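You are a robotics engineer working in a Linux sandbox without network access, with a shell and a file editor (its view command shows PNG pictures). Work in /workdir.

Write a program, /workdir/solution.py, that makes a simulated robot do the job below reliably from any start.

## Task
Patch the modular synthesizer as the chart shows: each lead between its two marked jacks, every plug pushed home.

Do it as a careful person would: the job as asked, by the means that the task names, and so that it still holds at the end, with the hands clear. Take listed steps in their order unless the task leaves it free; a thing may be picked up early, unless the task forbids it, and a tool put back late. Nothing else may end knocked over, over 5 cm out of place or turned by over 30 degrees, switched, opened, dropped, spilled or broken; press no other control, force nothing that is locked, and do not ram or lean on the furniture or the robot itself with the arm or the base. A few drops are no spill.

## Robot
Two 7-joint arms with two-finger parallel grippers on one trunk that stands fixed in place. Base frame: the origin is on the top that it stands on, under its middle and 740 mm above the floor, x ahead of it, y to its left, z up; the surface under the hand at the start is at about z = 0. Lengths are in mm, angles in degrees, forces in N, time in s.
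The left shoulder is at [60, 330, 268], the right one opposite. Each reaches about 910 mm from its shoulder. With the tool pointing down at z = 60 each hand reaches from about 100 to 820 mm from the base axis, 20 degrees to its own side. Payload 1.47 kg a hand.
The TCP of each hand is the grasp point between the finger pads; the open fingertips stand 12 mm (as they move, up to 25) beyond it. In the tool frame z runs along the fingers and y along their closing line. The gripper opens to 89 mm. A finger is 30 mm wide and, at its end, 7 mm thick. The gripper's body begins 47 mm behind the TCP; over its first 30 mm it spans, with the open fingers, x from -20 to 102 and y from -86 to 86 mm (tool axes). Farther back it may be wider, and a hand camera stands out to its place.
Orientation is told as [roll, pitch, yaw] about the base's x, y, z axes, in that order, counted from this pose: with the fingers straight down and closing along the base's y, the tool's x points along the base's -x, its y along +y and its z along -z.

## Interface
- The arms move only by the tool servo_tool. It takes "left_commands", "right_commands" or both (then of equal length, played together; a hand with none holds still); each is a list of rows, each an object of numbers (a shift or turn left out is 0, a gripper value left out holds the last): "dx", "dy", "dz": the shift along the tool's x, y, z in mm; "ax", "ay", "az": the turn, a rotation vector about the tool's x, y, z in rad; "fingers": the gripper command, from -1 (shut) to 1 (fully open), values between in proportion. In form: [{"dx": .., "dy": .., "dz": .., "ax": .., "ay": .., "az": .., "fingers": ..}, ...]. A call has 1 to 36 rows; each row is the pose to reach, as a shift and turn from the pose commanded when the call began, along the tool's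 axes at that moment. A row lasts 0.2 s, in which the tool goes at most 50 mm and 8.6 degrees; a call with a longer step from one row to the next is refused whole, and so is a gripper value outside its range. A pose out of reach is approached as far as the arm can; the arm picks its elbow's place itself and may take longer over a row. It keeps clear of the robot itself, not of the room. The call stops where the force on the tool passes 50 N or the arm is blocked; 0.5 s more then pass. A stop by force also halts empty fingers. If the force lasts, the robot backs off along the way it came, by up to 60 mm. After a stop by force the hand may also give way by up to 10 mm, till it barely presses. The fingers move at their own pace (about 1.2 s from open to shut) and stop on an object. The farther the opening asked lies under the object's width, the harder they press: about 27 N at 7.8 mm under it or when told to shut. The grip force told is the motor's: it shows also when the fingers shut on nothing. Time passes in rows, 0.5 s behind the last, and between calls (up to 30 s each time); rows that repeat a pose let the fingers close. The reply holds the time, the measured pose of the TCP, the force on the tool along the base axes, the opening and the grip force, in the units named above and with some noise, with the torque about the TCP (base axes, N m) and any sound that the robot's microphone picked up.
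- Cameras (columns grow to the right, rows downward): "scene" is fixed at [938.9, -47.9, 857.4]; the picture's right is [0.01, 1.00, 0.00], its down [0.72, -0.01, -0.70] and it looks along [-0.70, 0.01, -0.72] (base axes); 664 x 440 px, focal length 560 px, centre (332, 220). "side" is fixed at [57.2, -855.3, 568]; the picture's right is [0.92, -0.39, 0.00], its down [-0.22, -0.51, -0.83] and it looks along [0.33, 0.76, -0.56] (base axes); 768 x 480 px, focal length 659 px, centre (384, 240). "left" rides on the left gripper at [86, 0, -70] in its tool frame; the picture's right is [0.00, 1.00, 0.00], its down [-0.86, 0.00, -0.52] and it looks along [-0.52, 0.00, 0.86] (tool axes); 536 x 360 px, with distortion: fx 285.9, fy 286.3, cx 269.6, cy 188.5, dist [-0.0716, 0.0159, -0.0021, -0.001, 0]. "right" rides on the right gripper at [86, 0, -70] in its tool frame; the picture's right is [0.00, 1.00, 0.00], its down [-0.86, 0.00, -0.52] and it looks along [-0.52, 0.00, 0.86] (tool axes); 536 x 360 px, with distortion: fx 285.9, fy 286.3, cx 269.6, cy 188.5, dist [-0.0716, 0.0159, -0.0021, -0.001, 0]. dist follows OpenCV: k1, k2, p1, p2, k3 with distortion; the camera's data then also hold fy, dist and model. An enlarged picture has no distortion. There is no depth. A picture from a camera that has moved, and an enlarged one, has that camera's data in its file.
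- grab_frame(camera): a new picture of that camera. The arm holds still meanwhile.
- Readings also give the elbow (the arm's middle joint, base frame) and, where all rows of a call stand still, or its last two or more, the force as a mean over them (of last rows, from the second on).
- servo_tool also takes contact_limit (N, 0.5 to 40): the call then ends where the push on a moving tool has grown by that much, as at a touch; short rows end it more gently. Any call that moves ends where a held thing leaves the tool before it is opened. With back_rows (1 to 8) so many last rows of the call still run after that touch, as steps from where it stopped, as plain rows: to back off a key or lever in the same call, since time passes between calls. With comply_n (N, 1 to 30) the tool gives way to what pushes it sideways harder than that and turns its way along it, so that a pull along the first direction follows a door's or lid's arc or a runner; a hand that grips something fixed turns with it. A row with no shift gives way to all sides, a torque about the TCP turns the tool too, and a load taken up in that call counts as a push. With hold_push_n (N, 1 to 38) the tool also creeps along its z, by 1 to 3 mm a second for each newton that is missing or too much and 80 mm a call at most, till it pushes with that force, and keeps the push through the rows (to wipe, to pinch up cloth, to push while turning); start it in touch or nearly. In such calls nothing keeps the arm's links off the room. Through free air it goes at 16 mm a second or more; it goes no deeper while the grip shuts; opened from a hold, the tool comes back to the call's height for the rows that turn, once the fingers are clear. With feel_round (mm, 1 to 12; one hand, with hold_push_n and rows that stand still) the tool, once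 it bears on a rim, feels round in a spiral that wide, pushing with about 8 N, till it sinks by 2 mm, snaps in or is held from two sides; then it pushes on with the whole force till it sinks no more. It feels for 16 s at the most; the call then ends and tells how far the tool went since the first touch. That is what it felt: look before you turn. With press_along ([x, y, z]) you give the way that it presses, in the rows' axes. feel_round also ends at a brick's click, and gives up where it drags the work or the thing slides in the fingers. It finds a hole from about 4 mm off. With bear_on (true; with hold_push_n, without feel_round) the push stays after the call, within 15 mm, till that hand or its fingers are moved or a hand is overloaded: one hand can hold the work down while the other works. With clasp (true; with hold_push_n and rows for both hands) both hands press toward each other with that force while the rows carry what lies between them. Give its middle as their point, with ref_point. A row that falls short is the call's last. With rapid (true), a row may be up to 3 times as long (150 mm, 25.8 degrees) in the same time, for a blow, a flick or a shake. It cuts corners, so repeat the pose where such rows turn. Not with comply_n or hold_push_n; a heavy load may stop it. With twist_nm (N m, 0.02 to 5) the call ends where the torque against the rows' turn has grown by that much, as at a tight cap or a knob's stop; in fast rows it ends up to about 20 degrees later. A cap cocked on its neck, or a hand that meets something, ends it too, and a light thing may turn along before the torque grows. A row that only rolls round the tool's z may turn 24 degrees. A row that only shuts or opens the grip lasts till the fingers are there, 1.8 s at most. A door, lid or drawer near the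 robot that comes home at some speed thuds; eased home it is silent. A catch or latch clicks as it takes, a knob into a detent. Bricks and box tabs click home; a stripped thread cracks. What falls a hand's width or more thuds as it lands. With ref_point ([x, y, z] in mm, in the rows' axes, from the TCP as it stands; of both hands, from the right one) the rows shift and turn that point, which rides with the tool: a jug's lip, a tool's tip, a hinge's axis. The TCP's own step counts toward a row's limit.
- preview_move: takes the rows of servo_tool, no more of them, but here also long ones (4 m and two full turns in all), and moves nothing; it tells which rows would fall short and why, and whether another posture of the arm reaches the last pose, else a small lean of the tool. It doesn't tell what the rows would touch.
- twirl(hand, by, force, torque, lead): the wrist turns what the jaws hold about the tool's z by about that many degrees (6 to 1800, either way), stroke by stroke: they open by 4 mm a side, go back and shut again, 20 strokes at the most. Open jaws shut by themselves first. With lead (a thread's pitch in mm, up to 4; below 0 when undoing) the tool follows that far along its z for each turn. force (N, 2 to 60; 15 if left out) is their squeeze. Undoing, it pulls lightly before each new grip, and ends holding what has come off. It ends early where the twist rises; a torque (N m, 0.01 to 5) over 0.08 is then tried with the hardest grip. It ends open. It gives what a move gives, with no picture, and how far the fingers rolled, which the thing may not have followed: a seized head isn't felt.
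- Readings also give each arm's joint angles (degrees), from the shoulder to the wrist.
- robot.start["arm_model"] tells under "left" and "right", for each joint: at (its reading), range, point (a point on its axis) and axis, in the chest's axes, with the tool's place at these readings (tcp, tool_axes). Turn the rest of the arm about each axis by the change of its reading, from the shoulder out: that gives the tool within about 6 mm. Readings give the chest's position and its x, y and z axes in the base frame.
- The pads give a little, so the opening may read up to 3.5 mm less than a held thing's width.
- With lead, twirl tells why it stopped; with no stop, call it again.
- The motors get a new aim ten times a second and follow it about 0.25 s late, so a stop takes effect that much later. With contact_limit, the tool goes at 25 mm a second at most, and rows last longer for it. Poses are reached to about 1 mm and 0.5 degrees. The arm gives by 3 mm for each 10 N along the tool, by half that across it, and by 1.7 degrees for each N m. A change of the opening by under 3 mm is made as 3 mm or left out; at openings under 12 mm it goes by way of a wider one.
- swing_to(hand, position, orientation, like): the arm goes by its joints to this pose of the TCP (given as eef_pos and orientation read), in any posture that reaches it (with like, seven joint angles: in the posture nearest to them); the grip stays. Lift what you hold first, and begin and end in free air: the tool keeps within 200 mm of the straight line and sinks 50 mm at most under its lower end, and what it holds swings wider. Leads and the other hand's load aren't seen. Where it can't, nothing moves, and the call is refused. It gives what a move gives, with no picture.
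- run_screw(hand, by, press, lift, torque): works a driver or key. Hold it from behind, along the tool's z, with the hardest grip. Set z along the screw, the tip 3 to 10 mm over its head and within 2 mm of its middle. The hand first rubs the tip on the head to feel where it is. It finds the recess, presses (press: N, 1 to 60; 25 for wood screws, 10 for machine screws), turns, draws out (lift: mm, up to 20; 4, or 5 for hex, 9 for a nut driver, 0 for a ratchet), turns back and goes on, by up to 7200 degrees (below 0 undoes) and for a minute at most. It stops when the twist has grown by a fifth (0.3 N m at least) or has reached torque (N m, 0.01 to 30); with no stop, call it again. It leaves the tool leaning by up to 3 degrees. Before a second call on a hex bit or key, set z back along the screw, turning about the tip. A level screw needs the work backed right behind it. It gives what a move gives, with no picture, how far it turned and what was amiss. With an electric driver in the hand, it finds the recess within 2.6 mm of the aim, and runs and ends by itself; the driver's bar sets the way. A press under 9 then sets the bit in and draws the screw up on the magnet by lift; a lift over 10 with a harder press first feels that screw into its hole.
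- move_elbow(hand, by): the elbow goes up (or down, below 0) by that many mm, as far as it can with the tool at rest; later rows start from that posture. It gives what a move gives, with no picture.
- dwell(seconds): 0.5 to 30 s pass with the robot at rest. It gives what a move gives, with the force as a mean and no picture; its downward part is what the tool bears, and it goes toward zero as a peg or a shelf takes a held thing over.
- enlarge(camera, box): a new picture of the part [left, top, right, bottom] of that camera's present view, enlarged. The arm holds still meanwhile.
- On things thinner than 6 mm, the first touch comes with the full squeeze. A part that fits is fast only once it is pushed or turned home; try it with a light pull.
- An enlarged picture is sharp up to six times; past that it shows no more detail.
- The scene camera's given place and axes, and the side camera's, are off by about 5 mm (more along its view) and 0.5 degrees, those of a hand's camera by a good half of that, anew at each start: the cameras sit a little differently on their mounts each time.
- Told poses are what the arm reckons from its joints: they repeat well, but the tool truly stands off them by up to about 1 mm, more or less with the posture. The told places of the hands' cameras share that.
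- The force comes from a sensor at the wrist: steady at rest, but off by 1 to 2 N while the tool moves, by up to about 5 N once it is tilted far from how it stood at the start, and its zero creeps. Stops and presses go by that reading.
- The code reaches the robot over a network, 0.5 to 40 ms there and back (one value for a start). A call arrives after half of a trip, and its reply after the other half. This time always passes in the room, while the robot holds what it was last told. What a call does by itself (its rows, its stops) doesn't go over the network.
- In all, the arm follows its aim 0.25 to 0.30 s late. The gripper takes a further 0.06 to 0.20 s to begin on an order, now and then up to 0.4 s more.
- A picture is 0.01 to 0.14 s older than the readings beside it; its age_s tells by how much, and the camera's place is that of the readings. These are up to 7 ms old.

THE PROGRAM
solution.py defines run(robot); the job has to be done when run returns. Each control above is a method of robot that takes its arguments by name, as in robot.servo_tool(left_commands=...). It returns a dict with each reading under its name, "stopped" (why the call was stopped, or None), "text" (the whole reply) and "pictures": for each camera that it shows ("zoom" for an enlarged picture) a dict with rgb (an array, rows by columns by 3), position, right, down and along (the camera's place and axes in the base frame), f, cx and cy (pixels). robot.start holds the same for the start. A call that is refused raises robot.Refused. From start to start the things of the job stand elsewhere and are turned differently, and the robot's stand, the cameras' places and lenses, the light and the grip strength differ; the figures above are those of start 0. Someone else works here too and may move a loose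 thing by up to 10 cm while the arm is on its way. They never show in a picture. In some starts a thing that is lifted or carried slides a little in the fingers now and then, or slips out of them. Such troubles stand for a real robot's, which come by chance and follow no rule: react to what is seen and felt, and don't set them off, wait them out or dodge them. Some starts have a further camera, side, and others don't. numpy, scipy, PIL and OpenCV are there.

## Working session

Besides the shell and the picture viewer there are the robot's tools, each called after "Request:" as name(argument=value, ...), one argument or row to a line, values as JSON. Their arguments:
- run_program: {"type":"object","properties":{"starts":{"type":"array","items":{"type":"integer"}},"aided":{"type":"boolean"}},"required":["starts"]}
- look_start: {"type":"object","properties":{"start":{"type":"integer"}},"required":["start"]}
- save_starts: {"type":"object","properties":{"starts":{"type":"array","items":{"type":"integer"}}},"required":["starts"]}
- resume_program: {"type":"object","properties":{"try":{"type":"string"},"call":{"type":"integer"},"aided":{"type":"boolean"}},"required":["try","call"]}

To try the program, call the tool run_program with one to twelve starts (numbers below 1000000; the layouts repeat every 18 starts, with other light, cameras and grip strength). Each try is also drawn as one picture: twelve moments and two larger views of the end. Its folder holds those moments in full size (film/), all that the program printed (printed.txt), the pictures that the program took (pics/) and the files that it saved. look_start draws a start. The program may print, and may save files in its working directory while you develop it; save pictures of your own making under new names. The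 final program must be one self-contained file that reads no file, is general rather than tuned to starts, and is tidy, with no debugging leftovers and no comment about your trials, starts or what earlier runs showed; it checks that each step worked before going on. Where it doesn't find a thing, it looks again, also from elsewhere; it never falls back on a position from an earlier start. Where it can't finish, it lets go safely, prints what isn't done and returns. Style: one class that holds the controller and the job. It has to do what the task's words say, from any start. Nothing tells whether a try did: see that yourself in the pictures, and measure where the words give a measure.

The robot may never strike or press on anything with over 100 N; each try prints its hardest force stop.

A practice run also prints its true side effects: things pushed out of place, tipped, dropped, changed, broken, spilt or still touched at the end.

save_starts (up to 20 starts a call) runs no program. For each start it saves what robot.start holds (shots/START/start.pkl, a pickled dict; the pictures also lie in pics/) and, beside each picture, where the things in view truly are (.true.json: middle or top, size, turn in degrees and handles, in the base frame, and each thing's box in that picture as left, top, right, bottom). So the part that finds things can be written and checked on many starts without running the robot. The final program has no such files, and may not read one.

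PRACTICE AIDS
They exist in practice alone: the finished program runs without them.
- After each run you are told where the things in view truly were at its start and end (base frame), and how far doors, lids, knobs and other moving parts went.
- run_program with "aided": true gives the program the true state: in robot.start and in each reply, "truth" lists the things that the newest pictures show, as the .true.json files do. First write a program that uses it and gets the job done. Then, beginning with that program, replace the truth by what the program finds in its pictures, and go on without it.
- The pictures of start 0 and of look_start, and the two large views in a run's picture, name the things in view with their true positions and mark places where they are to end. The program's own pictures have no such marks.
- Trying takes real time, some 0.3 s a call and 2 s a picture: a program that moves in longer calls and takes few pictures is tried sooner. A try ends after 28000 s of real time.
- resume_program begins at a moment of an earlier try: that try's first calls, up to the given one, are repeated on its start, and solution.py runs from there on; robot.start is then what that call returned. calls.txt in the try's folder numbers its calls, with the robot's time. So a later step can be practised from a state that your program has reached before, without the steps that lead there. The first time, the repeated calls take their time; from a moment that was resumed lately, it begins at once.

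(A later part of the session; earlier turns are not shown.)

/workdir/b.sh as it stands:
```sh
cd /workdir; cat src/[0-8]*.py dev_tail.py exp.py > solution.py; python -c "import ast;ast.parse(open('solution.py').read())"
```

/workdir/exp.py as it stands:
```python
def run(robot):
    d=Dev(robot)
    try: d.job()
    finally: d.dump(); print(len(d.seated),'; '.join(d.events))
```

```bash
cd /workdir && cat src/30_see.py src/40_plug.py
```

```text
    # ---------------------------------------------------------------- pictures

    def look(self, hand, points=None):
        """A picture from the hand's camera, enlarged around points if these are given."""
        if points is None:
            picture = self.call("grab_frame", camera=hand)["pictures"][hand]
        else:
            pixels = self.project(self.whole_view(hand), points)
            size = np.array(self.robot.start["pictures"][hand]["rgb"].shape[1::-1], float)
            half = size / 2 * np.clip(np.max(np.ptp(pixels, axis=0) / size), 1 / 6, 1)
            middle = np.clip((pixels.min(0) + pixels.max(0)) / 2, half, size - half)
            box = np.r_[middle - half, middle + half].round().astype(int).tolist()
            picture = self.call("enlarge", camera=hand, box=box)["pictures"]["zoom"]
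        return self.view(hand, picture, np.array([picture[key] for key in ("right", "down", "along")]),
                         np.array(picture["position"]))

    def whole_view(self, hand):
        """The camera as it stands now, without a new picture."""
        place, axes = self.pose(hand)
        return self.view(hand, self.robot.start["pictures"][hand], LENS_AXES @ axes.T, place + axes @ LENS)

    def view(self, hand, picture, axes, place):
        return Record(hand=hand, rgb=picture["rgb"], told_place=place, told_axes=axes, width=self.width(hand),
                      focus=np.array([picture["f"], picture.get("fy", picture["f"])]), maps={},
                      centre=np.array([picture["cx"], picture["cy"]]), dist=picture.get("dist"))

    def camera(self, view):
        """Place and axes of a view's camera, corrected for the way it sits on its mount."""
        mount = self.mount[view.hand]
        return (view.told_place + mount[:3] @ view.told_axes,
                Rotation.from_rotvec(mount[3:]).as_matrix() @ view.told_axes)

    def project(self, view, points):
        """Pixels of points; those far outside the lens's field come out far outside the picture."""
        place, axes = self.camera(view)
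        local = (points - place) @ axes.T
        depth = np.maximum(local[..., 2], 1e-3)
        x, y = np.clip(local[..., 0] / depth, -1.6, 1.6), np.clip(local[..., 1] / depth, -1.6, 1.6)
        if view.dist is not None:
            k1, k2, p1, p2, k3 = view.dist
            square = x * x + y * y
            scale = 1 + square * (k1 + square * (k2 + square * k3))
            x, y = (x * scale + 2 * p1 * x * y + p2 * (square + 2 * x * x),
                    y * scale + 2 * p2 * x * y + p1 * (square + 2 * y * y))
        return np.stack([x, y], -1) * view.focus + view.centre

    def rays(self, view, pixels):
        matrix = np.array([[view.focus[0], 0, view.centre[0]], [0, view.focus[1], view.centre[1]], [0, 0, 1]])
        flat = cv2.undistortPoints(np.array(pixels, float).reshape(-1, 1, 2), matrix, view.dist)[:, 0]
        return self.unit(np.c_[flat, np.ones(len(flat))] @ self.camera(view)[1])

    def sample(self, view, name, points):
        """Values of one of a view's maps at points in space; nan where they are out of sight."""
        pixels = self.project(view, points)
        return map_coordinates(self.layer(view, name), [pixels[..., 1], pixels[..., 0]], order=1, cval=np.nan)

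    @staticmethod
    def chroma(rgb):
        """Log ratios of red and of blue to green."""
        red, green, blue = np.log(rgb + 8.0).transpose(2, 0, 1)
        return np.array([red - green, blue - green], np.float32)

    def layer(self, view, name):
        """A map of a picture: log brightness ('light'), a channel's root, or how much it is of a colour."""
        if not view.maps:
            rgb = cv2.GaussianBlur(view.rgb.astype(np.float32), (0, 0), 0.6)
            warm, cold = self.chroma(rgb) - self.grey[view.hand]
            tints = {"red": (warm + np.minimum(cold, -0.2 * cold) - 0.22) / 0.4,
                     "blue": np.maximum(np.minimum((-warm - 0.09) / 0.17, (cold + 0.4 * warm) / 0.15),
                                        (cold - 2 * np.maximum(warm, 0) - 0.85) / 0.3),
                     "yellow": (-cold - np.abs(warm - 0.1) - 0.17) / 0.35,
                     "green": np.minimum((-warm - 0.1) / 0.25, (-cold - 0.4 * warm) / 0.2)}
            view.maps = {colour: np.clip(tint, 0, 1) for colour, tint in tints.items()}
            view.maps["any"] = np.max(list(view.maps.values()), 0)
            view.maps["light"] = np.log(rgb.mean(2) + 8)
            view.maps.update(zip("RGB", np.sqrt(rgb + 4).transpose(2, 0, 1).copy()))
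            if view.width > 20:
                hidden = self.finger_mask(view)
                for layer in view.maps.values():
                    layer[hidden] = np.nan
        return view.maps[name]

    def finger_mask(self, view):
        """The pixels that the view's own fingers cover."""
        mask = np.zeros(view.rgb.shape[:2], np.uint8)
        axes = view.told_axes.T @ LENS_AXES
        y = view.width / 2
        tip = 25 - 13 * (view.width / 89) ** 4
        blocks = (((-15, 15), (y + 0.5, y + 7), (tip - 40, tip)), ((-8, 8), (y + 7, y + 14), (tip - 45, tip - 7)),
                  ((-14, 14), (y + 3, y + 21), (tip - 62, tip - 40)), ((-8, 8), (y + 14, y + 52), (tip - 72, tip - 50)))
        for block in blocks:
            corners = np.stack(np.meshgrid(*block), -1).reshape(-1, 3)
            for side in (-1, 1):
                pixels = self.project(view, view.told_place + (corners * [1, side, 1] - LENS) @ axes.T)
                cv2.fillConvexPoly(mask, cv2.convexHull(pixels.round().astype(np.int32)), 1)
        return mask > 0

    # ---------------------------------------------------------------- the synthesizer and the chart

    def ring_contrast(self, view, centres):
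        """How well each point stands in the middle of a jack's dark washer on the light panel."""
        spokes = self.heading(np.arange(0, 360, 22.5))
        around = centres[..., None, :]
        contrast = (self.sample(view, "light", around + (WASHER + 2.5) * spokes)
                    - self.sample(view, "light", around + (WASHER - 1.2) * spokes))
        return np.sort(np.nan_to_num(contrast, nan=-1), -1)[..., 3]

    def find_panel(self, view):
        """The panel's pose (x, y, z, yaw) from the pattern of its jacks, or None."""
        step = 2.0
        xs, ys = np.arange(60, 560, step), np.arange(-500, 500, step)
        grid = np.stack(np.meshgrid(xs, ys, [PANEL_HEIGHT], indexing="ij"), -1)[:, :, 0]
        rings = maximum_filter(np.clip(self.ring_contrast(view, grid), 0, 0.25), 5)
        best, pose = 1.5, None
        for yaw in np.arange(-60, 60.1, 1.5):
            offsets = np.rint(LAYOUT @ self.turn("z", yaw).T / step).astype(int)
            score = cv2.blur(sum(np.roll(rings, -offset[:2], (0, 1)) for offset in offsets), (3, 3))
            if score.max() > best:
                best, pose = score.max(), np.r_[grid[np.unravel_index(score.argmax(), score.shape)], yaw]
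        return pose

    def find_jacks(self, view, span):
        """The jacks that a view shows within span of their expected places, as (index, pixel)."""
        steps = np.arange(-span, span + 0.1, 1.0)
        nearby = np.stack(np.meshgrid(steps, steps, [0]), -1).reshape(-1, 3)
        spokes = self.heading(np.arange(0, 360, 11.25))
        radii = WASHER + np.arange(-1.5, 2.1, 0.1)
        design = np.c_[spokes[:, :2], np.ones(len(spokes))]
        found = []
        for index, centre in enumerate(self.on_panel(LAYOUT, view.hand)):
            contrast = self.ring_contrast(view, centre + nearby)
            if contrast.max() < 0.1:
                continue
            centre = centre + nearby[contrast.argmax()]
            for _ in range(3):
                light = np.exp(self.sample(view, "light", centre + radii[:, None, None] * spokes))
                rise = np.nan_to_num(np.gradient(light, axis=0)).clip(0) ** 3
                edge = radii @ rise / (rise.sum(0) + 1e-9)
                fit = np.linalg.lstsq(design, edge, rcond=None)[0]
                centre = centre + [fit[0], fit[1], 0]
            if np.std(edge - design @ fit) < 0.3 and abs(fit[2] - WASHER) < 0.8:
                found.append((index, self.project(view, centre)))
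        return found

    def adjust(self, hand, views):
        """Fit the camera's mount and the panel's pose to the jacks in views.  True if that fits well."""
        for span in (8, 3):
            sightings = [(view, *map(np.array, zip(*found))) for view in views
                         if (found := self.find_jacks(view, span))]
            if sum(len(indices) >= 4 for _, indices, _ in sightings) < 3:
                return False

            def misfit(values):
                self.mount[hand], self.panel[hand] = values[:6] * [1, 1, 1, 0.01, 0.01, 0.01], values[6:]
                jacks = self.on_panel(LAYOUT, hand)
                errors = [(self.project(view, jacks[indices]) - pixels).ravel() for view, indices, pixels in sightings]
                return np.r_[np.concatenate(errors), values[:6] * [0.1, 0.1, 0.1, 0.5, 0.5, 0.5]]

            start = np.r_[self.mount[hand] * [1, 1, 1, 100, 100, 100], self.panel[hand]]
            errors = misfit(least_squares(misfit, start, loss="soft_l1", f_scale=0.4).x)
        return np.median(np.abs(errors)) < 0.5

    def chart_frame(self, chart):
        """Rows: across the chart to the left, up its face, and into it."""
        return (self.turn("z", chart[2]) @ self.turn("y", CHART_LEAN))[:, [1, 2, 0]].T

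    def on_chart(self, chart, local):
        return np.array([chart[0], chart[1], 0]) + np.asarray(local, float) @ self.chart_frame(chart)[:2]

    def read_chart(self, views):
        """Find the chart by its coloured marks and read which jacks each lead joins.  True if it is clear."""
        marks = np.r_[CHART_KEYS, CHART_MARKS]
        spot = np.array([[0, 0], [5, 0], [-5, 0], [0, 5], [0, -5]])

        def tint(name, points):
            values = np.array([self.sample(view, name, points) for view in views])
            return np.nansum(values, 0) / np.maximum(np.isfinite(values).sum(0), 1)

        chart = np.r_[self.on_panel([200, 0, 0])[:2], np.mean(list(self.panel.values()), 0)[3]]
        for span, step, swing, spots in ((160, 8, 3.0, spot[:1]), (8, 2, 0.5, spot), (3, 1, 0.25, spot)):
            steps = np.arange(-span, span + 0.1, step)
            shifts = np.stack(np.meshgrid(steps, steps, [0]), -1).reshape(-1, 3)
            best = -1
            for yaw in chart[2] + swing * np.arange(-8, 9):
                points = self.on_chart([*chart[:2], yaw], marks[:, None] + spots) + shifts[:, None, None]
                score = tint("any", points).mean(2).sum(1)
                if score.max() > best:
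                    best, found = score.max(), np.r_[chart[:2] + shifts[score.argmax(), :2], yaw]
            chart = found
        points = self.on_chart(chart, CHART_MARKS[:, None] + spot)
        patch = {colour: [jack for jack, value in zip(JACKS, tint(colour, points).mean(1)) if value > 0.55]
                 for colour in COLOURS}
        if best < 8 or any(len(jacks) != 2 for jacks in patch.values()):
            return False
        self.chart, self.patch = chart, patch
        return True

    def park(self, hand):
        """Raise the hand over its own side of the table, looking down at it."""
        lenses = [np.array([x, SIDE[hand] * y, z]) for z in (490.0, 540.0) for y in (440, 500) for x in (340, 390)]
        return self.reach(hand, [self.viewpoint(lens, lens * [1, 0.9, 0], 90 * SIDE[hand]) for lens in lenses])

    def look_from(self, hand, station, points=None):
        """A picture from a station (lens, target, spin), which is told for the left hand; or None."""
        lens, target = self.on_panel(np.array(station[:2]) * [1, SIDE[hand], 1])
        shifts = np.array([[0, 0, 0], [40, 0, 0], [-40, 0, 0], [0, 0, 50]])
        poses = [self.viewpoint(lens + shift, target, SIDE[hand] * station[2]) for shift in shifts]
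        return self.look(hand, points) if self.reach(hand, poses) else None

    def calibrate(self, hand):
        """Look at the panel from several sides, to learn its pose and the camera's mount."""
        for x, y in ((250, 20), (250, 200), (350, -100), (200, -200)):
            if self.panel:
                break
            lens = np.array([x, SIDE[hand] * y, 440.0])
            if self.reach(hand, [self.viewpoint(lens, lens * [1, 1, 0] + [50, 0, 0], 15 * SIDE[hand])]):
                pose = self.find_panel(self.look(hand))
                if pose is not None:
                    self.panel[hand] = pose
        if not self.panel:
            return False
        self.panel[hand] = np.mean(list(self.panel.values()), 0)
        views = []
        for count, station in enumerate(PANEL_STATIONS, 1):
            view = self.look_from(hand, station)
            views += [view] if view else []
            if count >= 6 and self.adjust(hand, views) and (self.patch or self.read_chart(views)):
                return True
        return False

    # ---------------------------------------------------------------- cords and plugs

    def sight(self, view, name, points):
        """Like sample, with nan also where the synthesizer's case is in the way."""
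        local, lens = self.to_panel(points), self.to_panel(self.camera(view)[0])
        below = np.minimum(local[..., 2:], 0)
        top = local + (lens - local) * below / (below - max(lens[2], 1))
        hidden = (local[..., 2] < -3) & (np.abs(top[..., :2]) < CASE).all(-1)
        return np.where(hidden, np.nan, self.sample(view, name, points))

    def trace(self, views, colour):
        """Points of a lead, and how thick it is there.

        Each pixel of its colour is followed to the height at which the other views show that colour too.
        """
        heights = np.arange(3.0, 310, 3.5)
        points, thickness = [], []
        shapes = [self.lead_shape(view, colour) for view in views]
        for view, (depth, ridge) in zip(views, shapes):
            view.maps["lead"] = cv2.GaussianBlur(1.0 * (depth > 0), (0, 0), 1.0) + 0 * self.layer(view, colour)
            view.maps["ridge"] = ridge
        for view, (depth, ridge) in zip(views, shapes):
            rows, columns = np.nonzero((depth > 0) & (ridge > 0.8 * maximum_filter(ridge, 3)))
            if not len(rows):
                continue
            chosen = self.random.permutation(len(rows))[:800]
            rows, columns = rows[chosen], columns[chosen]
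            lens, rays = self.camera(view)[0], self.rays(view, np.c_[columns, rows])
            ranges = (heights - lens[2]) / np.minimum(rays[:, 2:], -0.1)
            line = lens + rays[:, None] * ranges[..., None]
            seen = np.array([self.sight(other, "lead", line) for other in views])
            votes = np.nansum(np.minimum(seen * 6, 1.7) - 0.7, 0) + 0.4 * (heights < 12)
            ray, height = np.nonzero(votes > np.maximum(2.35, votes.max(1, keepdims=True) - 0.3))
            centred = np.zeros(votes.shape)
            centred[ray, height] = np.nansum([self.sample(other, "ridge", line[ray, height]) for other in views], 0)
            best, sure = (np.arange(len(rows)), centred.argmax(1)), centred.max(1) > 0
            points += list(line[best][sure])
            thickness += list((depth[rows, columns] * ranges[best] / view.focus[0])[sure])
        points, thickness = np.reshape(points, (-1, 3)), np.array(thickness)
        on_chart = (points - self.on_chart(self.chart, [0, 0])) @ self.chart_frame(self.chart).T
        keep = (np.abs(on_chart[:, 0]) > CHART_SIZE[0] / 2) | (on_chart[:, 2] < -30)
        keep &= cKDTree(points).query_ball_point(points, 9, return_length=True) > 4
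        return points[keep], thickness[keep]

    def lead_shape(self, view, colour):
        """How deep each pixel lies within a slim patch of a colour, and a map that peaks along its middle."""
        tint = np.nan_to_num(self.layer(view, colour))
        ground = cv2.medianBlur((255 * tint).astype(np.uint8), 31) / 255
        tint = cv2.GaussianBlur(tint, (0, 0), 0.7) - 3 * maximum_filter(ground, 9)
        patches, count = label(tint > 0.27, np.ones((3, 3)))
        real = np.bincount(patches.ravel(), np.maximum(tint - 0.3, 0).ravel(), count + 1) > 4
        solid = cv2.morphologyEx((real[patches] & (patches > 0)).astype(np.uint8), cv2.MORPH_CLOSE, np.ones((3, 3)))
        depth = distance_transform_edt(solid)
        return depth, cv2.GaussianBlur(depth + solid * tint, (0, 0), 1.0)

    def plug_score(self, views, colour, middles, axes):
        """From 0 to 1, how well the views show plugs with these barrel middles and axes."""
        s, radius, across = np.array(PLUG_INSIDE + PLUG_OUTSIDE, float).T[..., None]
        values = []
        for view in views:
            side = self.unit(np.cross(axes, self.camera(view)[0] - middles))[:, None]
            points = (middles[:, None] + (MIDDLE - s) * axes[:, None] + across * side
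                      + np.sqrt(np.maximum(radius ** 2 - across ** 2, 0)) * np.cross(side, axes[:, None]))
            values.append(self.sight(view, colour, points))
        count = np.isfinite(values).sum(0)
        mean = np.nansum(values, 0) / np.maximum(count, min(2, len(views)))
        mean[:, len(PLUG_INSIDE):] += 0.2 * (count[:, len(PLUG_INSIDE):] == 0)
        return mean[:, :len(PLUG_INSIDE)].mean(1) - mean[:, len(PLUG_INSIDE):].mean(1)

    def match_plug(self, views, colour, middle, axis, spread, swing, normal=None):
        """The plug that the views show best near a guess, kept in the plane of a normal if one is given."""
        plane = np.eye(3) - (0 if normal is None else np.outer(normal, normal))
        middles, axes = middle[None], axis[None]
        for scale, count in ((1, 2500), (0.4, 600), (0.2, 300), (0.1, 300), (0.05, 300)):
            parents = self.random.integers(len(middles), size=count)
            noise = scale * self.random.normal(size=(2, count, 3)) @ plane
            middles = np.r_[middles, middles[parents] + spread * noise[0]]
            axes = np.r_[axes, self.unit(axes[parents] + swing * noise[1])]
            score = self.plug_score(views, colour, middles, axes)
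            stray = 0.01 * (np.linalg.norm(middles - middle, axis=1) / spread + np.linalg.norm(axes - axis, axis=1) / swing)
            best = np.argsort(stray - score)[:10]
            middles, axes, score = middles[best], axes[best], score[best]
        middle, axis = middles[:5].mean(0), self.unit(axes[:5].mean(0))
        return Record(colour=colour, tip=middle + MIDDLE * axis, axis=axis, score=score[0])

    def find_plugs(self, views, colour, points, thickness):
        """The plugs at the thick places of a traced lead, the clearest first."""
        plugs = []
        points = points[np.argsort(-thickness)[:np.sum(thickness > 5.5)]]
        for _ in range(6):
            if not len(points):
                break
            near = np.linalg.norm((points - points[0]) * [1, 1, 0.4], axis=1) < 18
            middle = np.median(points[near], 0)
            plug = self.match_plug(views, colour, middle, UP, 4, 50)
            if middle[2] < 25:
                level = np.r_[middle[:2], self.floor(views[0].hand) + RADIUS]
                lying = self.match_plug(views, colour, level, self.heading(180), 5, 50, UP)
                plug = lying if lying.score > plug.score - 0.05 else plug
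            if plug.score > 0.6:
                plugs.append(plug)
                near |= self.beside(points, plug) < 14
            points = points[~near]
        plugs.sort(key=lambda plug: -plug.score)
        return [plug for i, plug in enumerate(plugs)
                if all(self.beside(np.array([plug.tip - MIDDLE * plug.axis]), other)[0] > 12 for other in plugs[:i])]

    def beside(self, points, plug):
        """How far points lie from a plug's body, seen from above."""
        ends = (plug.tip - np.array([[COLLAR], [TAIL]]) * plug.axis) * [1, 1, 0]
        return self.rod_distance(points * [1, 1, 0], ends[:1], ends[1:])[:, 0]

    def plug_edges(self, lens, tip, axis):
        """Points on the edges that a plug shows to a lens, and the ways across those edges."""
        s, radius, slope, side, angle = PLUG_EDGES[:, :5].T[..., None]
        ahead = (lens - tip) @ axis
        offset = lens - tip - ahead * axis
        angle = angle + side * np.arccos(np.clip((radius - slope * (ahead + s)) / np.linalg.norm(offset), -1, 1))
        outward = np.cos(angle) * self.unit(offset) + np.sin(angle) * np.cross(axis, self.unit(offset))
        points = tip - s * axis + radius * outward
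        across = self.unit(np.cross(np.where(side, slope * outward - axis, np.cross(axis, outward)), points - lens))
        return points, across * np.sign(np.sum(across * np.where(side, outward, axis), 1, keepdims=True))

    def edge_strength(self, view, colour, points, across, steps):
        """From 0 to 1, how clearly a view shows each of a plug's edges at steps across it."""
        lines, half = points[:, None] + steps[:, None] * across[:, None], 0.5 * across[:, None]
        pixels = np.linalg.norm(self.project(view, points + across) - self.project(view, points), axis=1)
        rise = np.gradient([self.sample(view, name, lines) for name in "RGB"], steps, axis=2) / (pixels[:, None] + 0.1)
        sign = PLUG_EDGES[:, 5:]
        strength = np.where(sign, np.maximum(sign * rise.sum(0) / 3 ** 0.5, 0), np.linalg.norm(rise, axis=0))
        fading = np.clip(2 * (self.sample(view, colour, lines - half) - self.sample(view, colour, lines + half)), 0, 1)
        strength = np.nan_to_num(strength * np.where(PLUG_EDGES[:, :1] == BARREL, fading, 1))
        return strength / (strength + 0.5)

    def fit_plug(self, view, guess, trust=1.0):
        """A plug fitted from coarse to fine to its edges in an enlarged view; trust keeps it near the guess."""
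        lens, steps = self.camera(view)[0], np.arange(-4, 4.01, 0.05)
        pivots = np.linalg.svd(guess.axis[None])[2][1:]
        prior = (trust * np.array([0.1, 0.1, 0.1, 3, 3])) ** 2

        def moved(values):
            axis = self.unit(guess.axis + values[3:] @ pivots)
            return guess.tip + values[:3] + BARREL * (axis - guess.axis), axis

        values = np.zeros(5)
        for blur in (1.0, 0.5, 0.25, 0.12, 0.06):
            points, across = self.plug_edges(lens, *moved(values))
            effect = np.array([np.sum((self.plug_edges(lens, *moved(values + nudge))[0] - points) * across, 1)
                               for nudge in np.eye(5) / 1000]) * 1000
            table = gaussian_filter1d(self.edge_strength(view, guess.colour, points, across, steps), blur / 0.05)
            table /= (table.max(1, keepdims=True) + table.max()) / 2 + 0.02
            spread = np.linalg.cholesky(np.linalg.inv(effect @ effect.T / len(points) / blur ** 2 + np.diag(prior)))
            changes = np.zeros((1, 5))
            for scale in (1.5, 0.7, 0.3):
                noise = scale * self.random.normal(size=(400, 5)) @ spread.T
                changes = np.r_[changes, self.random.choice(changes, len(noise)) + noise]
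                spots = np.broadcast_arrays(np.arange(len(points)), (changes @ effect - steps[0]) / 0.05)
                score = map_coordinates(table, spots, order=1).mean(1)
                best = np.argsort(0.003 * (values + changes) ** 2 @ prior - score)[:12]
                changes, score = changes[best], score[best]
            values = values + changes[:5].mean(0)
        tip, axis = moved(values)
        return Record(colour=guess.colour, tip=tip, axis=axis, score=score[0])

    def recognise(self, view, plug, spread):
        """The plug as an enlarged view shows it, sought from where it is expected and from other leans."""
        middle = plug.tip - MIDDLE * plug.axis
        ray = self.unit(middle - self.camera(view)[0])
        lean = self.unit(ray - (ray @ plug.axis) * plug.axis)
        steady = self.fit_plug(view, plug, 12)
        if steady.score > 0.78:
            return steady
        starts = [self.match_plug([view], plug.colour, middle, self.unit(plug.axis + tilt * lean), spread, 0.2, ray)
                  for tilt in (0, -0.4, 0.4)]
        free = self.fit_plug(view, max((self.fit_plug(view, start) for start in [plug, *starts]),
                                       key=lambda fit: fit.score))
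        return free if free.score > steady.score + (0.08 if free.score < 0.75 else 0.02) else steady

    def survey(self, hand, stations):
        """Look over the hand's side of the table from some stations."""
        views = [view for station in stations if (view := self.look_from(hand, station))]
        if len(views) >= 3:
            self.study(views)
        return len(views) >= 3

    def study(self, views):
        """Map the cords and find the plugs that are not in their jacks."""
        self.loose = []
        stubs = np.reshape([self.mouth(jack) for jack in self.seated], (-1, 3))
        for colour in COLOURS:
            points, thickness = self.trace(views, colour)
            self.cords[colour] = points[np.unique(points // 3, axis=0, return_index=True)[1]]
            free = self.rod_distance(points, stubs, stubs + 70 * UP).min(1, initial=99) > 16
            if self.open_jacks(colour):
                plugs = self.find_plugs(views, colour, points[free], thickness[free])
                self.loose += plugs[:len(self.open_jacks(colour))]

    def open_jacks(self, colour):
        return [jack for jack in self.patch[colour] if jack not in self.seated]

    def inspect(self, hand, plug, spread):
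        """Look closely at a plug near where it is expected.  Gives it as it is seen, or None."""
        corners = np.r_[np.eye(3), -np.eye(3)] * (5 + spread)
        view = self.look(hand, np.concatenate([plug.tip - s * plug.axis + corners for s in (0, TAIL)]))
        seen = self.recognise(view, plug, spread)
        return seen if seen.score > 0.58 else None

    def rise(self, view, jack):
        """How far the lower edge of the barrel in a jack stands above home, in a slanted view; nan if unseen."""
        mouth, heights = self.mouth(jack, view.hand), np.arange(0, 36, 0.5)
        front = self.unit((self.camera(view)[0] - mouth) * [1, 1, 0])
        strip = RADIUS * np.array([front @ self.turn("z", angle) for angle in (-25, 0, 25)])
        tint = self.sample(view, self.seated[jack], mouth + strip + heights[:, None, None] * UP).mean(1)
        return heights[np.cumsum(0.4 - tint).argmax()] - (BARREL - COLLAR) + 0 * tint.sum()

    def check(self, hand):
        """Look at the plugs on the hand's half of the panel from the side; those not home count as loose again."""
        jacks = [jack for jack in self.seated if SIDE[hand] * JACKS[jack][1] > 0]
        if not jacks:
            return
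        points = np.array([self.mouth(jack) for jack in jacks])[:, None] + 25 * np.r_[np.eye(3), -np.eye(3), [2 * UP]]
        seen = set()
        for station in CHECK_STATIONS:
            if view := self.look_from(hand, station, points.reshape(-1, 3)):
                seen |= {jack for jack in jacks if np.isfinite(self.rise(view, jack))}
                jacks = [jack for jack in jacks if not self.rise(view, jack) < PROUD]
            if not jacks:
                break
        for jack in seen.intersection(jacks):
            del self.seated[jack]
```

```bash
cd /workdir && cat src/50_plan.py src/60_act.py
```

```text
    # ---------------------------------------------------------------- planning

    def hold(self, plug, slant):
        """A plug in the tool frame, as it sits when the fingers' corners take it off the table.

        Its cord leads to an anchor, to which it is tied if the lead's other plug is in a jack.
        """
        flip, way = np.sign(slant), 1 if abs(slant) <= 90 else -1
        sin, cos = np.sin(np.radians(abs(slant))), np.cos(np.radians(slant))
        axis, normal = np.array([flip * sin, 0, cos]), np.array([flip * cos, 0, -sin])
        reach = MIDDLE + way * (0.18 * min(abs(slant), 180 - abs(slant)) - 1)
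        tied = [self.mouth(jack) + 90 * UP for jack in self.patch[plug.colour] if jack in self.seated]
        free = [other.tip - 130 * other.axis for other in self.loose if other.colour == plug.colour and other is not plug]
        return Record(colour=plug.colour, tip=np.array([-12.5 * flip * way, 0, 22]) + 3 * normal + reach * axis,
                      axis=axis, anchor=(tied + free + [plug.tip - 200 * plug.axis])[0], tied=bool(tied))

    def tool_pose(self, held, tip, axis, side):
        """The tool pose that brings a held plug to a tip and axis, with the hand toward a side of it."""
        side = self.unit(side - (side @ axis) * axis)
        normal = self.unit(held.axis[2] * held.axis - UP)
        axes = np.c_[axis, side, np.cross(axis, side)] @ np.array([held.axis, normal, np.cross(held.axis, normal)])
        return tip - axes @ held.tip, axes

    def rate(self, hand, poses, balls, world, ways):
        """Postures for tool poses that are come to along ways, as (index of the pose, joints, cost)."""
        place, axes = (np.array(part) for part in zip(*poses))
        parts = np.linspace(0, 1, 4)[:, None, None, None]
        centres = place[:, None] + balls[:, :3] @ axes.transpose(0, 2, 1) + parts * ways[:, None]
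        gaps = (self.room(centres, world) - balls[:, 3]).min(0)
        press = self.cord_press(centres, balls[:, 3], world).max(0)
        tips = balls[:, 3] < 10
        cost = (0.3 * np.maximum(4 - gaps[:, ~tips].min(1), 0) + 0.6 * press[:, tips].max(1)
                + 0.06 * press[:, ~tips].max(1))
        clear = np.flatnonzero((gaps[:, tips].min(1) > -0.5) & (gaps[:, ~tips].min(1) > -1))
        owner, joints = self.postures(hand, [poses[i] for i in clear])
        if not len(owner):
            return []
        owner = clear[owner]
        raised, exact = self.solve(hand, place[owner] + ways[owner], axes[owner], joints, False, 8)
        gaps = self.gaps(hand, joints, balls, world)[0]
        clear = exact & (gaps[:, len(balls):].min(1) > 0) & (gaps.min(1) > -2)
        cost = cost[owner] + np.maximum(self.strain(hand, joints), self.strain(hand, raised))
        return list(zip(owner[clear], raised[clear], cost[clear]))

    def grasps(self, hand, plug):
        """The ways to take a plug, each with the posture that hovers over it."""
        if abs(plug.axis[2]) > 0.7:
            sides = self.heading(np.arange(0, 360, 30.0))
        else:
            across = self.unit(np.cross(plug.axis, UP))
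            sides = [np.cross(across, plug.axis) + roll * across for roll in (0, -0.12, 0.12, -0.5, 0.5)]
        options = [(slant, self.hold(plug, slant), self.unit(side - (side @ plug.axis) * plug.axis))
                   for slant in SLANTS + STEEP_SLANTS for side in sides]
        poses = [self.tool_pose(held, plug.tip, plug.axis, side) for _, held, side in options]
        ways = np.array([1.5 * HOVER * side for _, _, side in options])
        rated = self.rate(hand, poses, self.hand_balls(OPENING), self.obstacles(hand, plug), ways)
        return [Record(plug=plug, slant=options[i][0], held=options[i][1], side=options[i][2], joints=joints,
                       pose=(poses[i][0] + ways[i], poses[i][1]), cost=cost + 3 * abs(poses[i][1][2, 1]))
                for i, joints, cost in rated]

    def insertions(self, hand, held, jack, world):
        """The ways to put a held plug into a jack, each with the posture that hovers over it."""
        sides = self.heading(np.arange(0, 360, 12.0))
        poses = [self.tool_pose(held, self.mouth(jack, hand) - COLLAR * UP, -UP, side) for side in sides]
        way = (COLLAR + HOVER) * UP
        rated = self.rate(hand, poses, self.hand_balls(OPENING - 4), world, np.tile(way, (len(poses), 1)))
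        return [Record(side=sides[i], joints=joints, pose=(poses[i][0] + way, poses[i][1]),
                       cost=cost + max(sides[i] @ (self.on_panel([1, 0, 0]) - self.on_panel([0, 0, 0])), 0))
                for i, joints, cost in rated]

    def layings(self, hand, held):
        """The ways to lay a held plug down beside the case, where it is easily taken again."""
        world, poses, costs = self.obstacles(hand), [], []
        for x, y, azimuth in itertools.product((-80, -30, 20, 70), (250, 290, 330, 370), (75, 105, 135, 165)):
            tail = self.on_panel([x, SIDE[hand] * y, RADIUS + 5 - PANEL_HEIGHT], hand)
            axis = self.heading(SIDE[hand] * azimuth)
            body = tail + np.array([[0], [MIDDLE - 25], [TAIL]]) * axis
            crowd = np.maximum(50 - world.cords.query(body)[0], 0).max()
            slack = abs(np.linalg.norm(held.anchor - tail) - 210)
            if abs(body[2, 1]) < TABLE_REACH and self.room(body + 20 * UP, world).min() > 25:
                poses.append(self.tool_pose(held, body[2], axis, UP))
                costs.append(crowd / 8 + slack / 50 + 2 * axis @ self.unit(held.anchor - tail)
                             + 3 * (y < 280 and azimuth > 120))
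        ways = np.tile(HOVER * UP, (len(poses), 1))
        rated = self.rate(hand, poses, self.hand_balls(OPENING), world, ways) if poses else []
        return [Record(joints=joints, pose=(poses[i][0] + ways[i], poses[i][1]), cost=cost + costs[i])
                for i, joints, cost in rated]

    def rank(self, hand, start, held, ways):
        """Ways to bring a held plug somewhere from a posture, as (cost, way), the best first."""
        if not ways:
            return []
        change = np.array([way.joints for way in ways]) - start
        path = start + np.linspace(0.2, 1, 9)[:, None, None] * change
        snag = self.snag(hand, path.reshape(-1, 7), held).reshape(len(path), -1)
        costs = [way.cost for way in ways] + 0.15 * np.sum(change ** 2, 1) + 0.06 * snag.max(0) + 0.08 * snag[-1]
        return [(costs[i], ways[i]) for i in np.argsort(costs)]

    def standing(self, plug):
        """The open jack of its lead in which a plug stands, or None."""
        for jack in self.open_jacks(plug.colour):
            offset = plug.tip - self.mouth(jack)
            if plug.axis[2] < -0.9 and np.linalg.norm(offset[:2]) < 8 and offset[2] < 0:
                return jack
        return None

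    def next_jack(self, plug):
        """A lead goes first into its nearer jack, so that its other plug stays beside the case."""
        taken = [self.standing(other) for other in self.loose if other is not plug]
        jacks = sorted(self.open_jacks(plug.colour),
                       key=lambda jack: (jack in taken, abs(self.to_panel(plug.tip)[1] - JACKS[jack][1])))
        return self.standing(plug) or jacks[0]

    def burden(self, colour):
        """How far another unfinished lead lies above this one where the two meet."""
        mine, rise = self.cords[colour], 0.0
        for other in COLOURS:
            theirs = self.cords[other]
            apart = np.linalg.norm(mine[:, None, :2] - theirs[:, :2], axis=2)
            if other != colour and self.open_jacks(other) and apart.min(initial=99) < 9:
                upper, lower = theirs[(apart < 14).any(0), 2], mine[(apart < 14).any(1), 2]
                rise = max(rise, upper.clip(0, 25).mean() - lower.clip(0, 25).mean())
        return rise

    def urgency(self, plug):
        """Lower for plugs that should go first: of a lead that is begun or lies on top, and for the back row."""
        begun = len(self.open_jacks(plug.colour)) == 1
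        front = min(JACKS[jack][0] for jack in self.patch[plug.colour]) < -30
        return (-20 * begun - 20 * bool(self.standing(plug)) + 3 * front + 4 * min(self.burden(plug.colour), 2)
                + 60 * max(0.85 - plug.score, 0))

    def plan(self, hand):
        """The best grasp of a loose plug for this hand, or None.  Its jack is None if it only serves to re-lay it."""
        best = None
        for plug in self.loose:
            jack, urgency = self.next_jack(plug), self.urgency(plug)
            if SIDE[hand] * self.to_panel(plug.tip)[1] < -120:
                continue
            world = self.obstacles(hand, plug)
            world.cords = self.cloud(self.cords[other] for other in COLOURS if other != plug.colour)
            ways = {slant: self.insertions(hand, self.hold(plug, slant), jack, world) for slant in SLANTS}
            for grasp in self.grasps(hand, plug) if any(ways.values()) else []:
                ranked = self.rank(hand, grasp.joints, grasp.held, ways.get(grasp.slant))
                direct = 0 if self.standing(plug) else ranked[0][0] + ((grasp.slant - 48) / 14) ** 2 if ranked else np.inf
                detour = 12 + 4 * self.relaid.count(plug.colour) + (grasp.slant < 0)
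                tried = sum(1 + (slant == grasp.slant) for tip, slant in self.tried if np.linalg.norm(plug.tip - tip) < 20)
                grasp.jack = jack if direct < detour and grasp.slant in SLANTS else None
                grasp.cost += urgency + (direct if grasp.jack else detour) + 3 * tried
                if best is None or grasp.cost < best.cost:
                    best = grasp
        return best

    # ---------------------------------------------------------------- taking and plugging

    def approach(self, hand, grasp):
        """Hover over a plug and look at it closely, planning anew if it lies otherwise.  Gives the grasp or None."""
        for _ in range(3):
            plug = grasp.plug
            seen = self.travel(hand, grasp.joints, grasp.pose, plug) and self.inspect(hand, plug, 8)
            if not seen:
                break
            agrees = np.linalg.norm(seen.tip - plug.tip) < 7 and self.angle(seen.axis, plug.axis) < 7
            plug.tip, plug.axis, plug.score = seen.tip, seen.axis, 1.0
            if agrees:
                return grasp
            grasp = self.plan(hand)
            if grasp is None:
                return None
        self.tried.append((grasp.plug.tip, grasp.slant))
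        return None

    def take(self, hand, grasp):
        """Lower the fingers round a plug by sight and shut them.  True if they hold it."""
        plug = grasp.plug
        self.tried.append((plug.tip, grasp.slant))
        for height, step in ((20, 5), (0, 3), (0, 2)):
            place, axes = self.tool_pose(grasp.held, plug.tip, plug.axis, grasp.side)
            if np.linalg.norm(place - self.pose(hand)[0]) < 1.5:
                break
            if not self.follow(hand, [(place + height * grasp.side, axes)], limit=4, step=step):
                if np.linalg.norm(place - self.pose(hand)[0]) > 3.5:
                    return self.withdraw(hand, grasp.side)
                self.shift(hand, 0.5 * grasp.side)
                break
            plug = self.inspect(hand, plug, 4)
            if plug is None:
                return self.withdraw(hand, grasp.side)
        self.grip(hand, 0)
        if abs(self.width(hand) - 2 * RADIUS) > 1.5:
            self.grip(hand, OPENING)
            return self.withdraw(hand, grasp.side)
        self.held[hand] = grasp.held
        self.loose = [other for other in self.loose if other is not grasp.plug]
        self.cords[plug.colour] = np.zeros((0, 3))
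        return True

    def withdraw(self, hand, way):
        self.shift(hand, 60 * way, limit=8)
        return False

    def let_go(self, hand):
        """Lower what the hand holds until it touches, open the fingers and draw back."""
        if self.width(hand) > 3:
            self.shift(hand, -min(self.pose(hand)[0][2], 150) * UP, limit=4, step=3)
            self.shift(hand, UP)
        self.grip(hand, OPENING)
        self.held[hand] = None
        self.withdraw(hand, UP)

    def measure(self, hand):
        """See how the plug sits in the fingers.  False if it is not seen there."""
        held, (place, axes) = self.held[hand], self.pose(hand)
        guess = Record(colour=held.colour, tip=place + axes @ held.tip, axis=axes @ held.axis)
        seen = self.width(hand) > 12 and (self.inspect(hand, guess, 3) or self.inspect(hand, guess, 12))
        if seen:
            held.tip, held.axis = (seen.tip - place) @ axes, seen.axis @ axes
        return bool(seen)

    def carry(self, hand, find_ways):
        """Carry the held plug by the best of the ways found for it, anew if it shifts.  Gives that way or None."""
        held = self.held[hand]
        for _ in range(4):
            tip, axis, before = held.tip, held.axis, self.state
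            for _, way in self.rank(hand, self.joints(hand), held, find_ways())[:3]:
                arrived = self.travel(hand, way.joints, way.pose)
                if arrived or self.state is not before:
                    break
            else:
                return None
            if not self.measure(hand) and self.width(hand) < 12:
                return None
            if arrived and np.linalg.norm(held.tip - tip) < 5 and self.angle(held.axis, axis) < 4:
                return way
        return None

    def lay_down(self, hand):
        """Put the held plug down beside the case, or else where it is."""
        held = self.held[hand]
        self.relaid.append(held.colour)
        if self.width(hand) > 12:
            self.carry(hand, lambda: self.layings(hand, held))
        self.let_go(hand)

    def depth(self, hand, jack):
        """How deep the held plug's tip stands under the mouth of a jack."""
        place, axes = self.pose(hand)
        return self.mouth(jack, hand)[2] - (place + axes @ self.held[hand].tip)[2]

    def enter(self, hand, jack, side):
        """Find the jack's hole with the plug's tip.  True if the tip is well inside."""
        mouth, across = self.mouth(jack, hand), np.cross(UP, side)
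        for out, over in ((0, 0), (2, 0), (-2, 0), (0, 2), (0, -2), (3, 2), (-3, -2), (3, -2), (-3, 2)):
            place, axes = self.tool_pose(self.held[hand], mouth + out * side + over * across, -UP, side)
            if not self.follow(hand, [(place + 5 * UP, axes)], limit=6):
                return False
            self.shift(hand, -14 * UP, limit=5, step=1.2)
            if self.depth(hand, jack) > 4.5:
                return True
            self.shift(hand, 8 * UP)
            if not self.measure(hand) and self.width(hand) < 12:
                return False
        return False

    def press(self, hand, jack, zero, force):
        """Press the plug down in steps, giving way sideways, until it snaps in or bears that force."""
        self.snapped = False
        for _ in range(24):
            load, depth, snapped = self.force(hand) - zero, self.depth(hand, jack), self.snapped
            if load[2] > force or depth > COLLAR + 4:
                break
            step = 1.5 if snapped else np.clip(COLLAR - 17 - depth, 0, 8) + np.clip((force + 4 - load[2]) / 6, 1, 3)
            if not self.shift(hand, 0.12 * load * [1, 1, 0] - step * UP, step=3) or snapped:
                break
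        self.shift(hand, 0.3 * (self.force(hand) - zero))
        return self.snapped

    def seat(self, hand, jack, side, zero):
        """Push the plug home and let go; if the fingers slide on its barrel, they push on its shoulder."""
        held = self.held[hand]
        home = self.press(hand, jack, zero, 32)
        self.grip(hand, OPENING)
        if not home:
            held.tip = held.tip + SHOULDER * held.axis
            self.shift(hand, (self.depth(hand, jack) + 2) * UP, limit=8)
            self.grip(hand, 9.5)
            home = self.press(hand, jack, zero, 42) or abs(self.depth(hand, jack) - COLLAR) < 3
            self.grip(hand, OPENING)
        self.held[hand] = None
        self.cords[held.colour] = self.mouth(jack, hand) + np.arange(20.0, 150, 5)[:, None] * UP
        for way in (25 * side + 22 * UP, 45 * side + 20 * UP):
            if not self.shift(hand, way, limit=6):
                self.shift(hand, -0.2 * way, limit=6)
        self.seated[jack] = held.colour
        rise = self.rise(self.look(hand, self.mouth(jack, hand) + 20 * UP + 24 * np.r_[np.eye(3), -np.eye(3)]), jack)
        if not (home or rise < PROUD - 2):
            del self.seated[jack]
        return jack in self.seated

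    def handle(self, hand, grasp):
        """Take a plug and put it into its jack, or lay it where that can be done.  True if that worked."""
        standing, zero = self.standing(grasp.plug), self.force(hand)
        if not self.take(hand, grasp):
            return False
        if standing and grasp.jack:
            return self.seat(hand, grasp.jack, self.unit(grasp.side * [1, 1, 0]), zero)
        self.shift(hand, 60 * UP, limit=30 if grasp.plug.axis[2] < -0.9 else 10)
        self.measure(hand)
        if grasp.jack and self.width(hand) > 12:
            way = self.carry(hand, lambda: self.insertions(hand, grasp.held, grasp.jack, self.obstacles(hand)))
            zero = self.force(hand)
            if way and self.enter(hand, grasp.jack, way.side):
                return self.seat(hand, grasp.jack, way.side, zero)
            self.shift(hand, 40 * UP, limit=8)
        self.lay_down(hand)
        return grasp.jack is None

    def work(self, hand, stations):
        """Let one hand plug in what it can, and check that."""
        failures = 0
        for _ in range(16):
            grasp = failures < 4 and len(self.seated) < 8 and self.survey(hand, stations) and self.plan(hand)
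            if not grasp:
                break
            grasp = self.approach(hand, grasp)
            failures = 0 if grasp and self.handle(hand, grasp) else failures + 1
        self.check(hand)
        self.park(hand)

    def prepare(self):
        """Calibrate both hands and read the chart.  Gives the hands that are ready."""
        for hand in HANDS:
            self.grip(hand, OPENING)
        self.park("left")
        ready = []
        for hand in HANDS[::-1]:
            ready += [hand] if self.calibrate(hand) else []
            if hand == "right":
                self.park(hand)
        return ready[::-1]

    def job(self):
        ready = self.prepare()
        for stations in (TABLE_STATIONS, TABLE_STATIONS + OTHER_STATIONS[:3], TABLE_STATIONS + OTHER_STATIONS[3:]):
            for hand in ready:
                if len(self.seated) < 8:
                    self.work(hand, stations)
        if len(self.seated) < 8:
            print("Not done:", [jack for colour in self.patch for jack in self.open_jacks(colour)])
```

```bash
cd /workdir && sh b.sh && wc -l solution.py
```

```text
1440 solution.py
```

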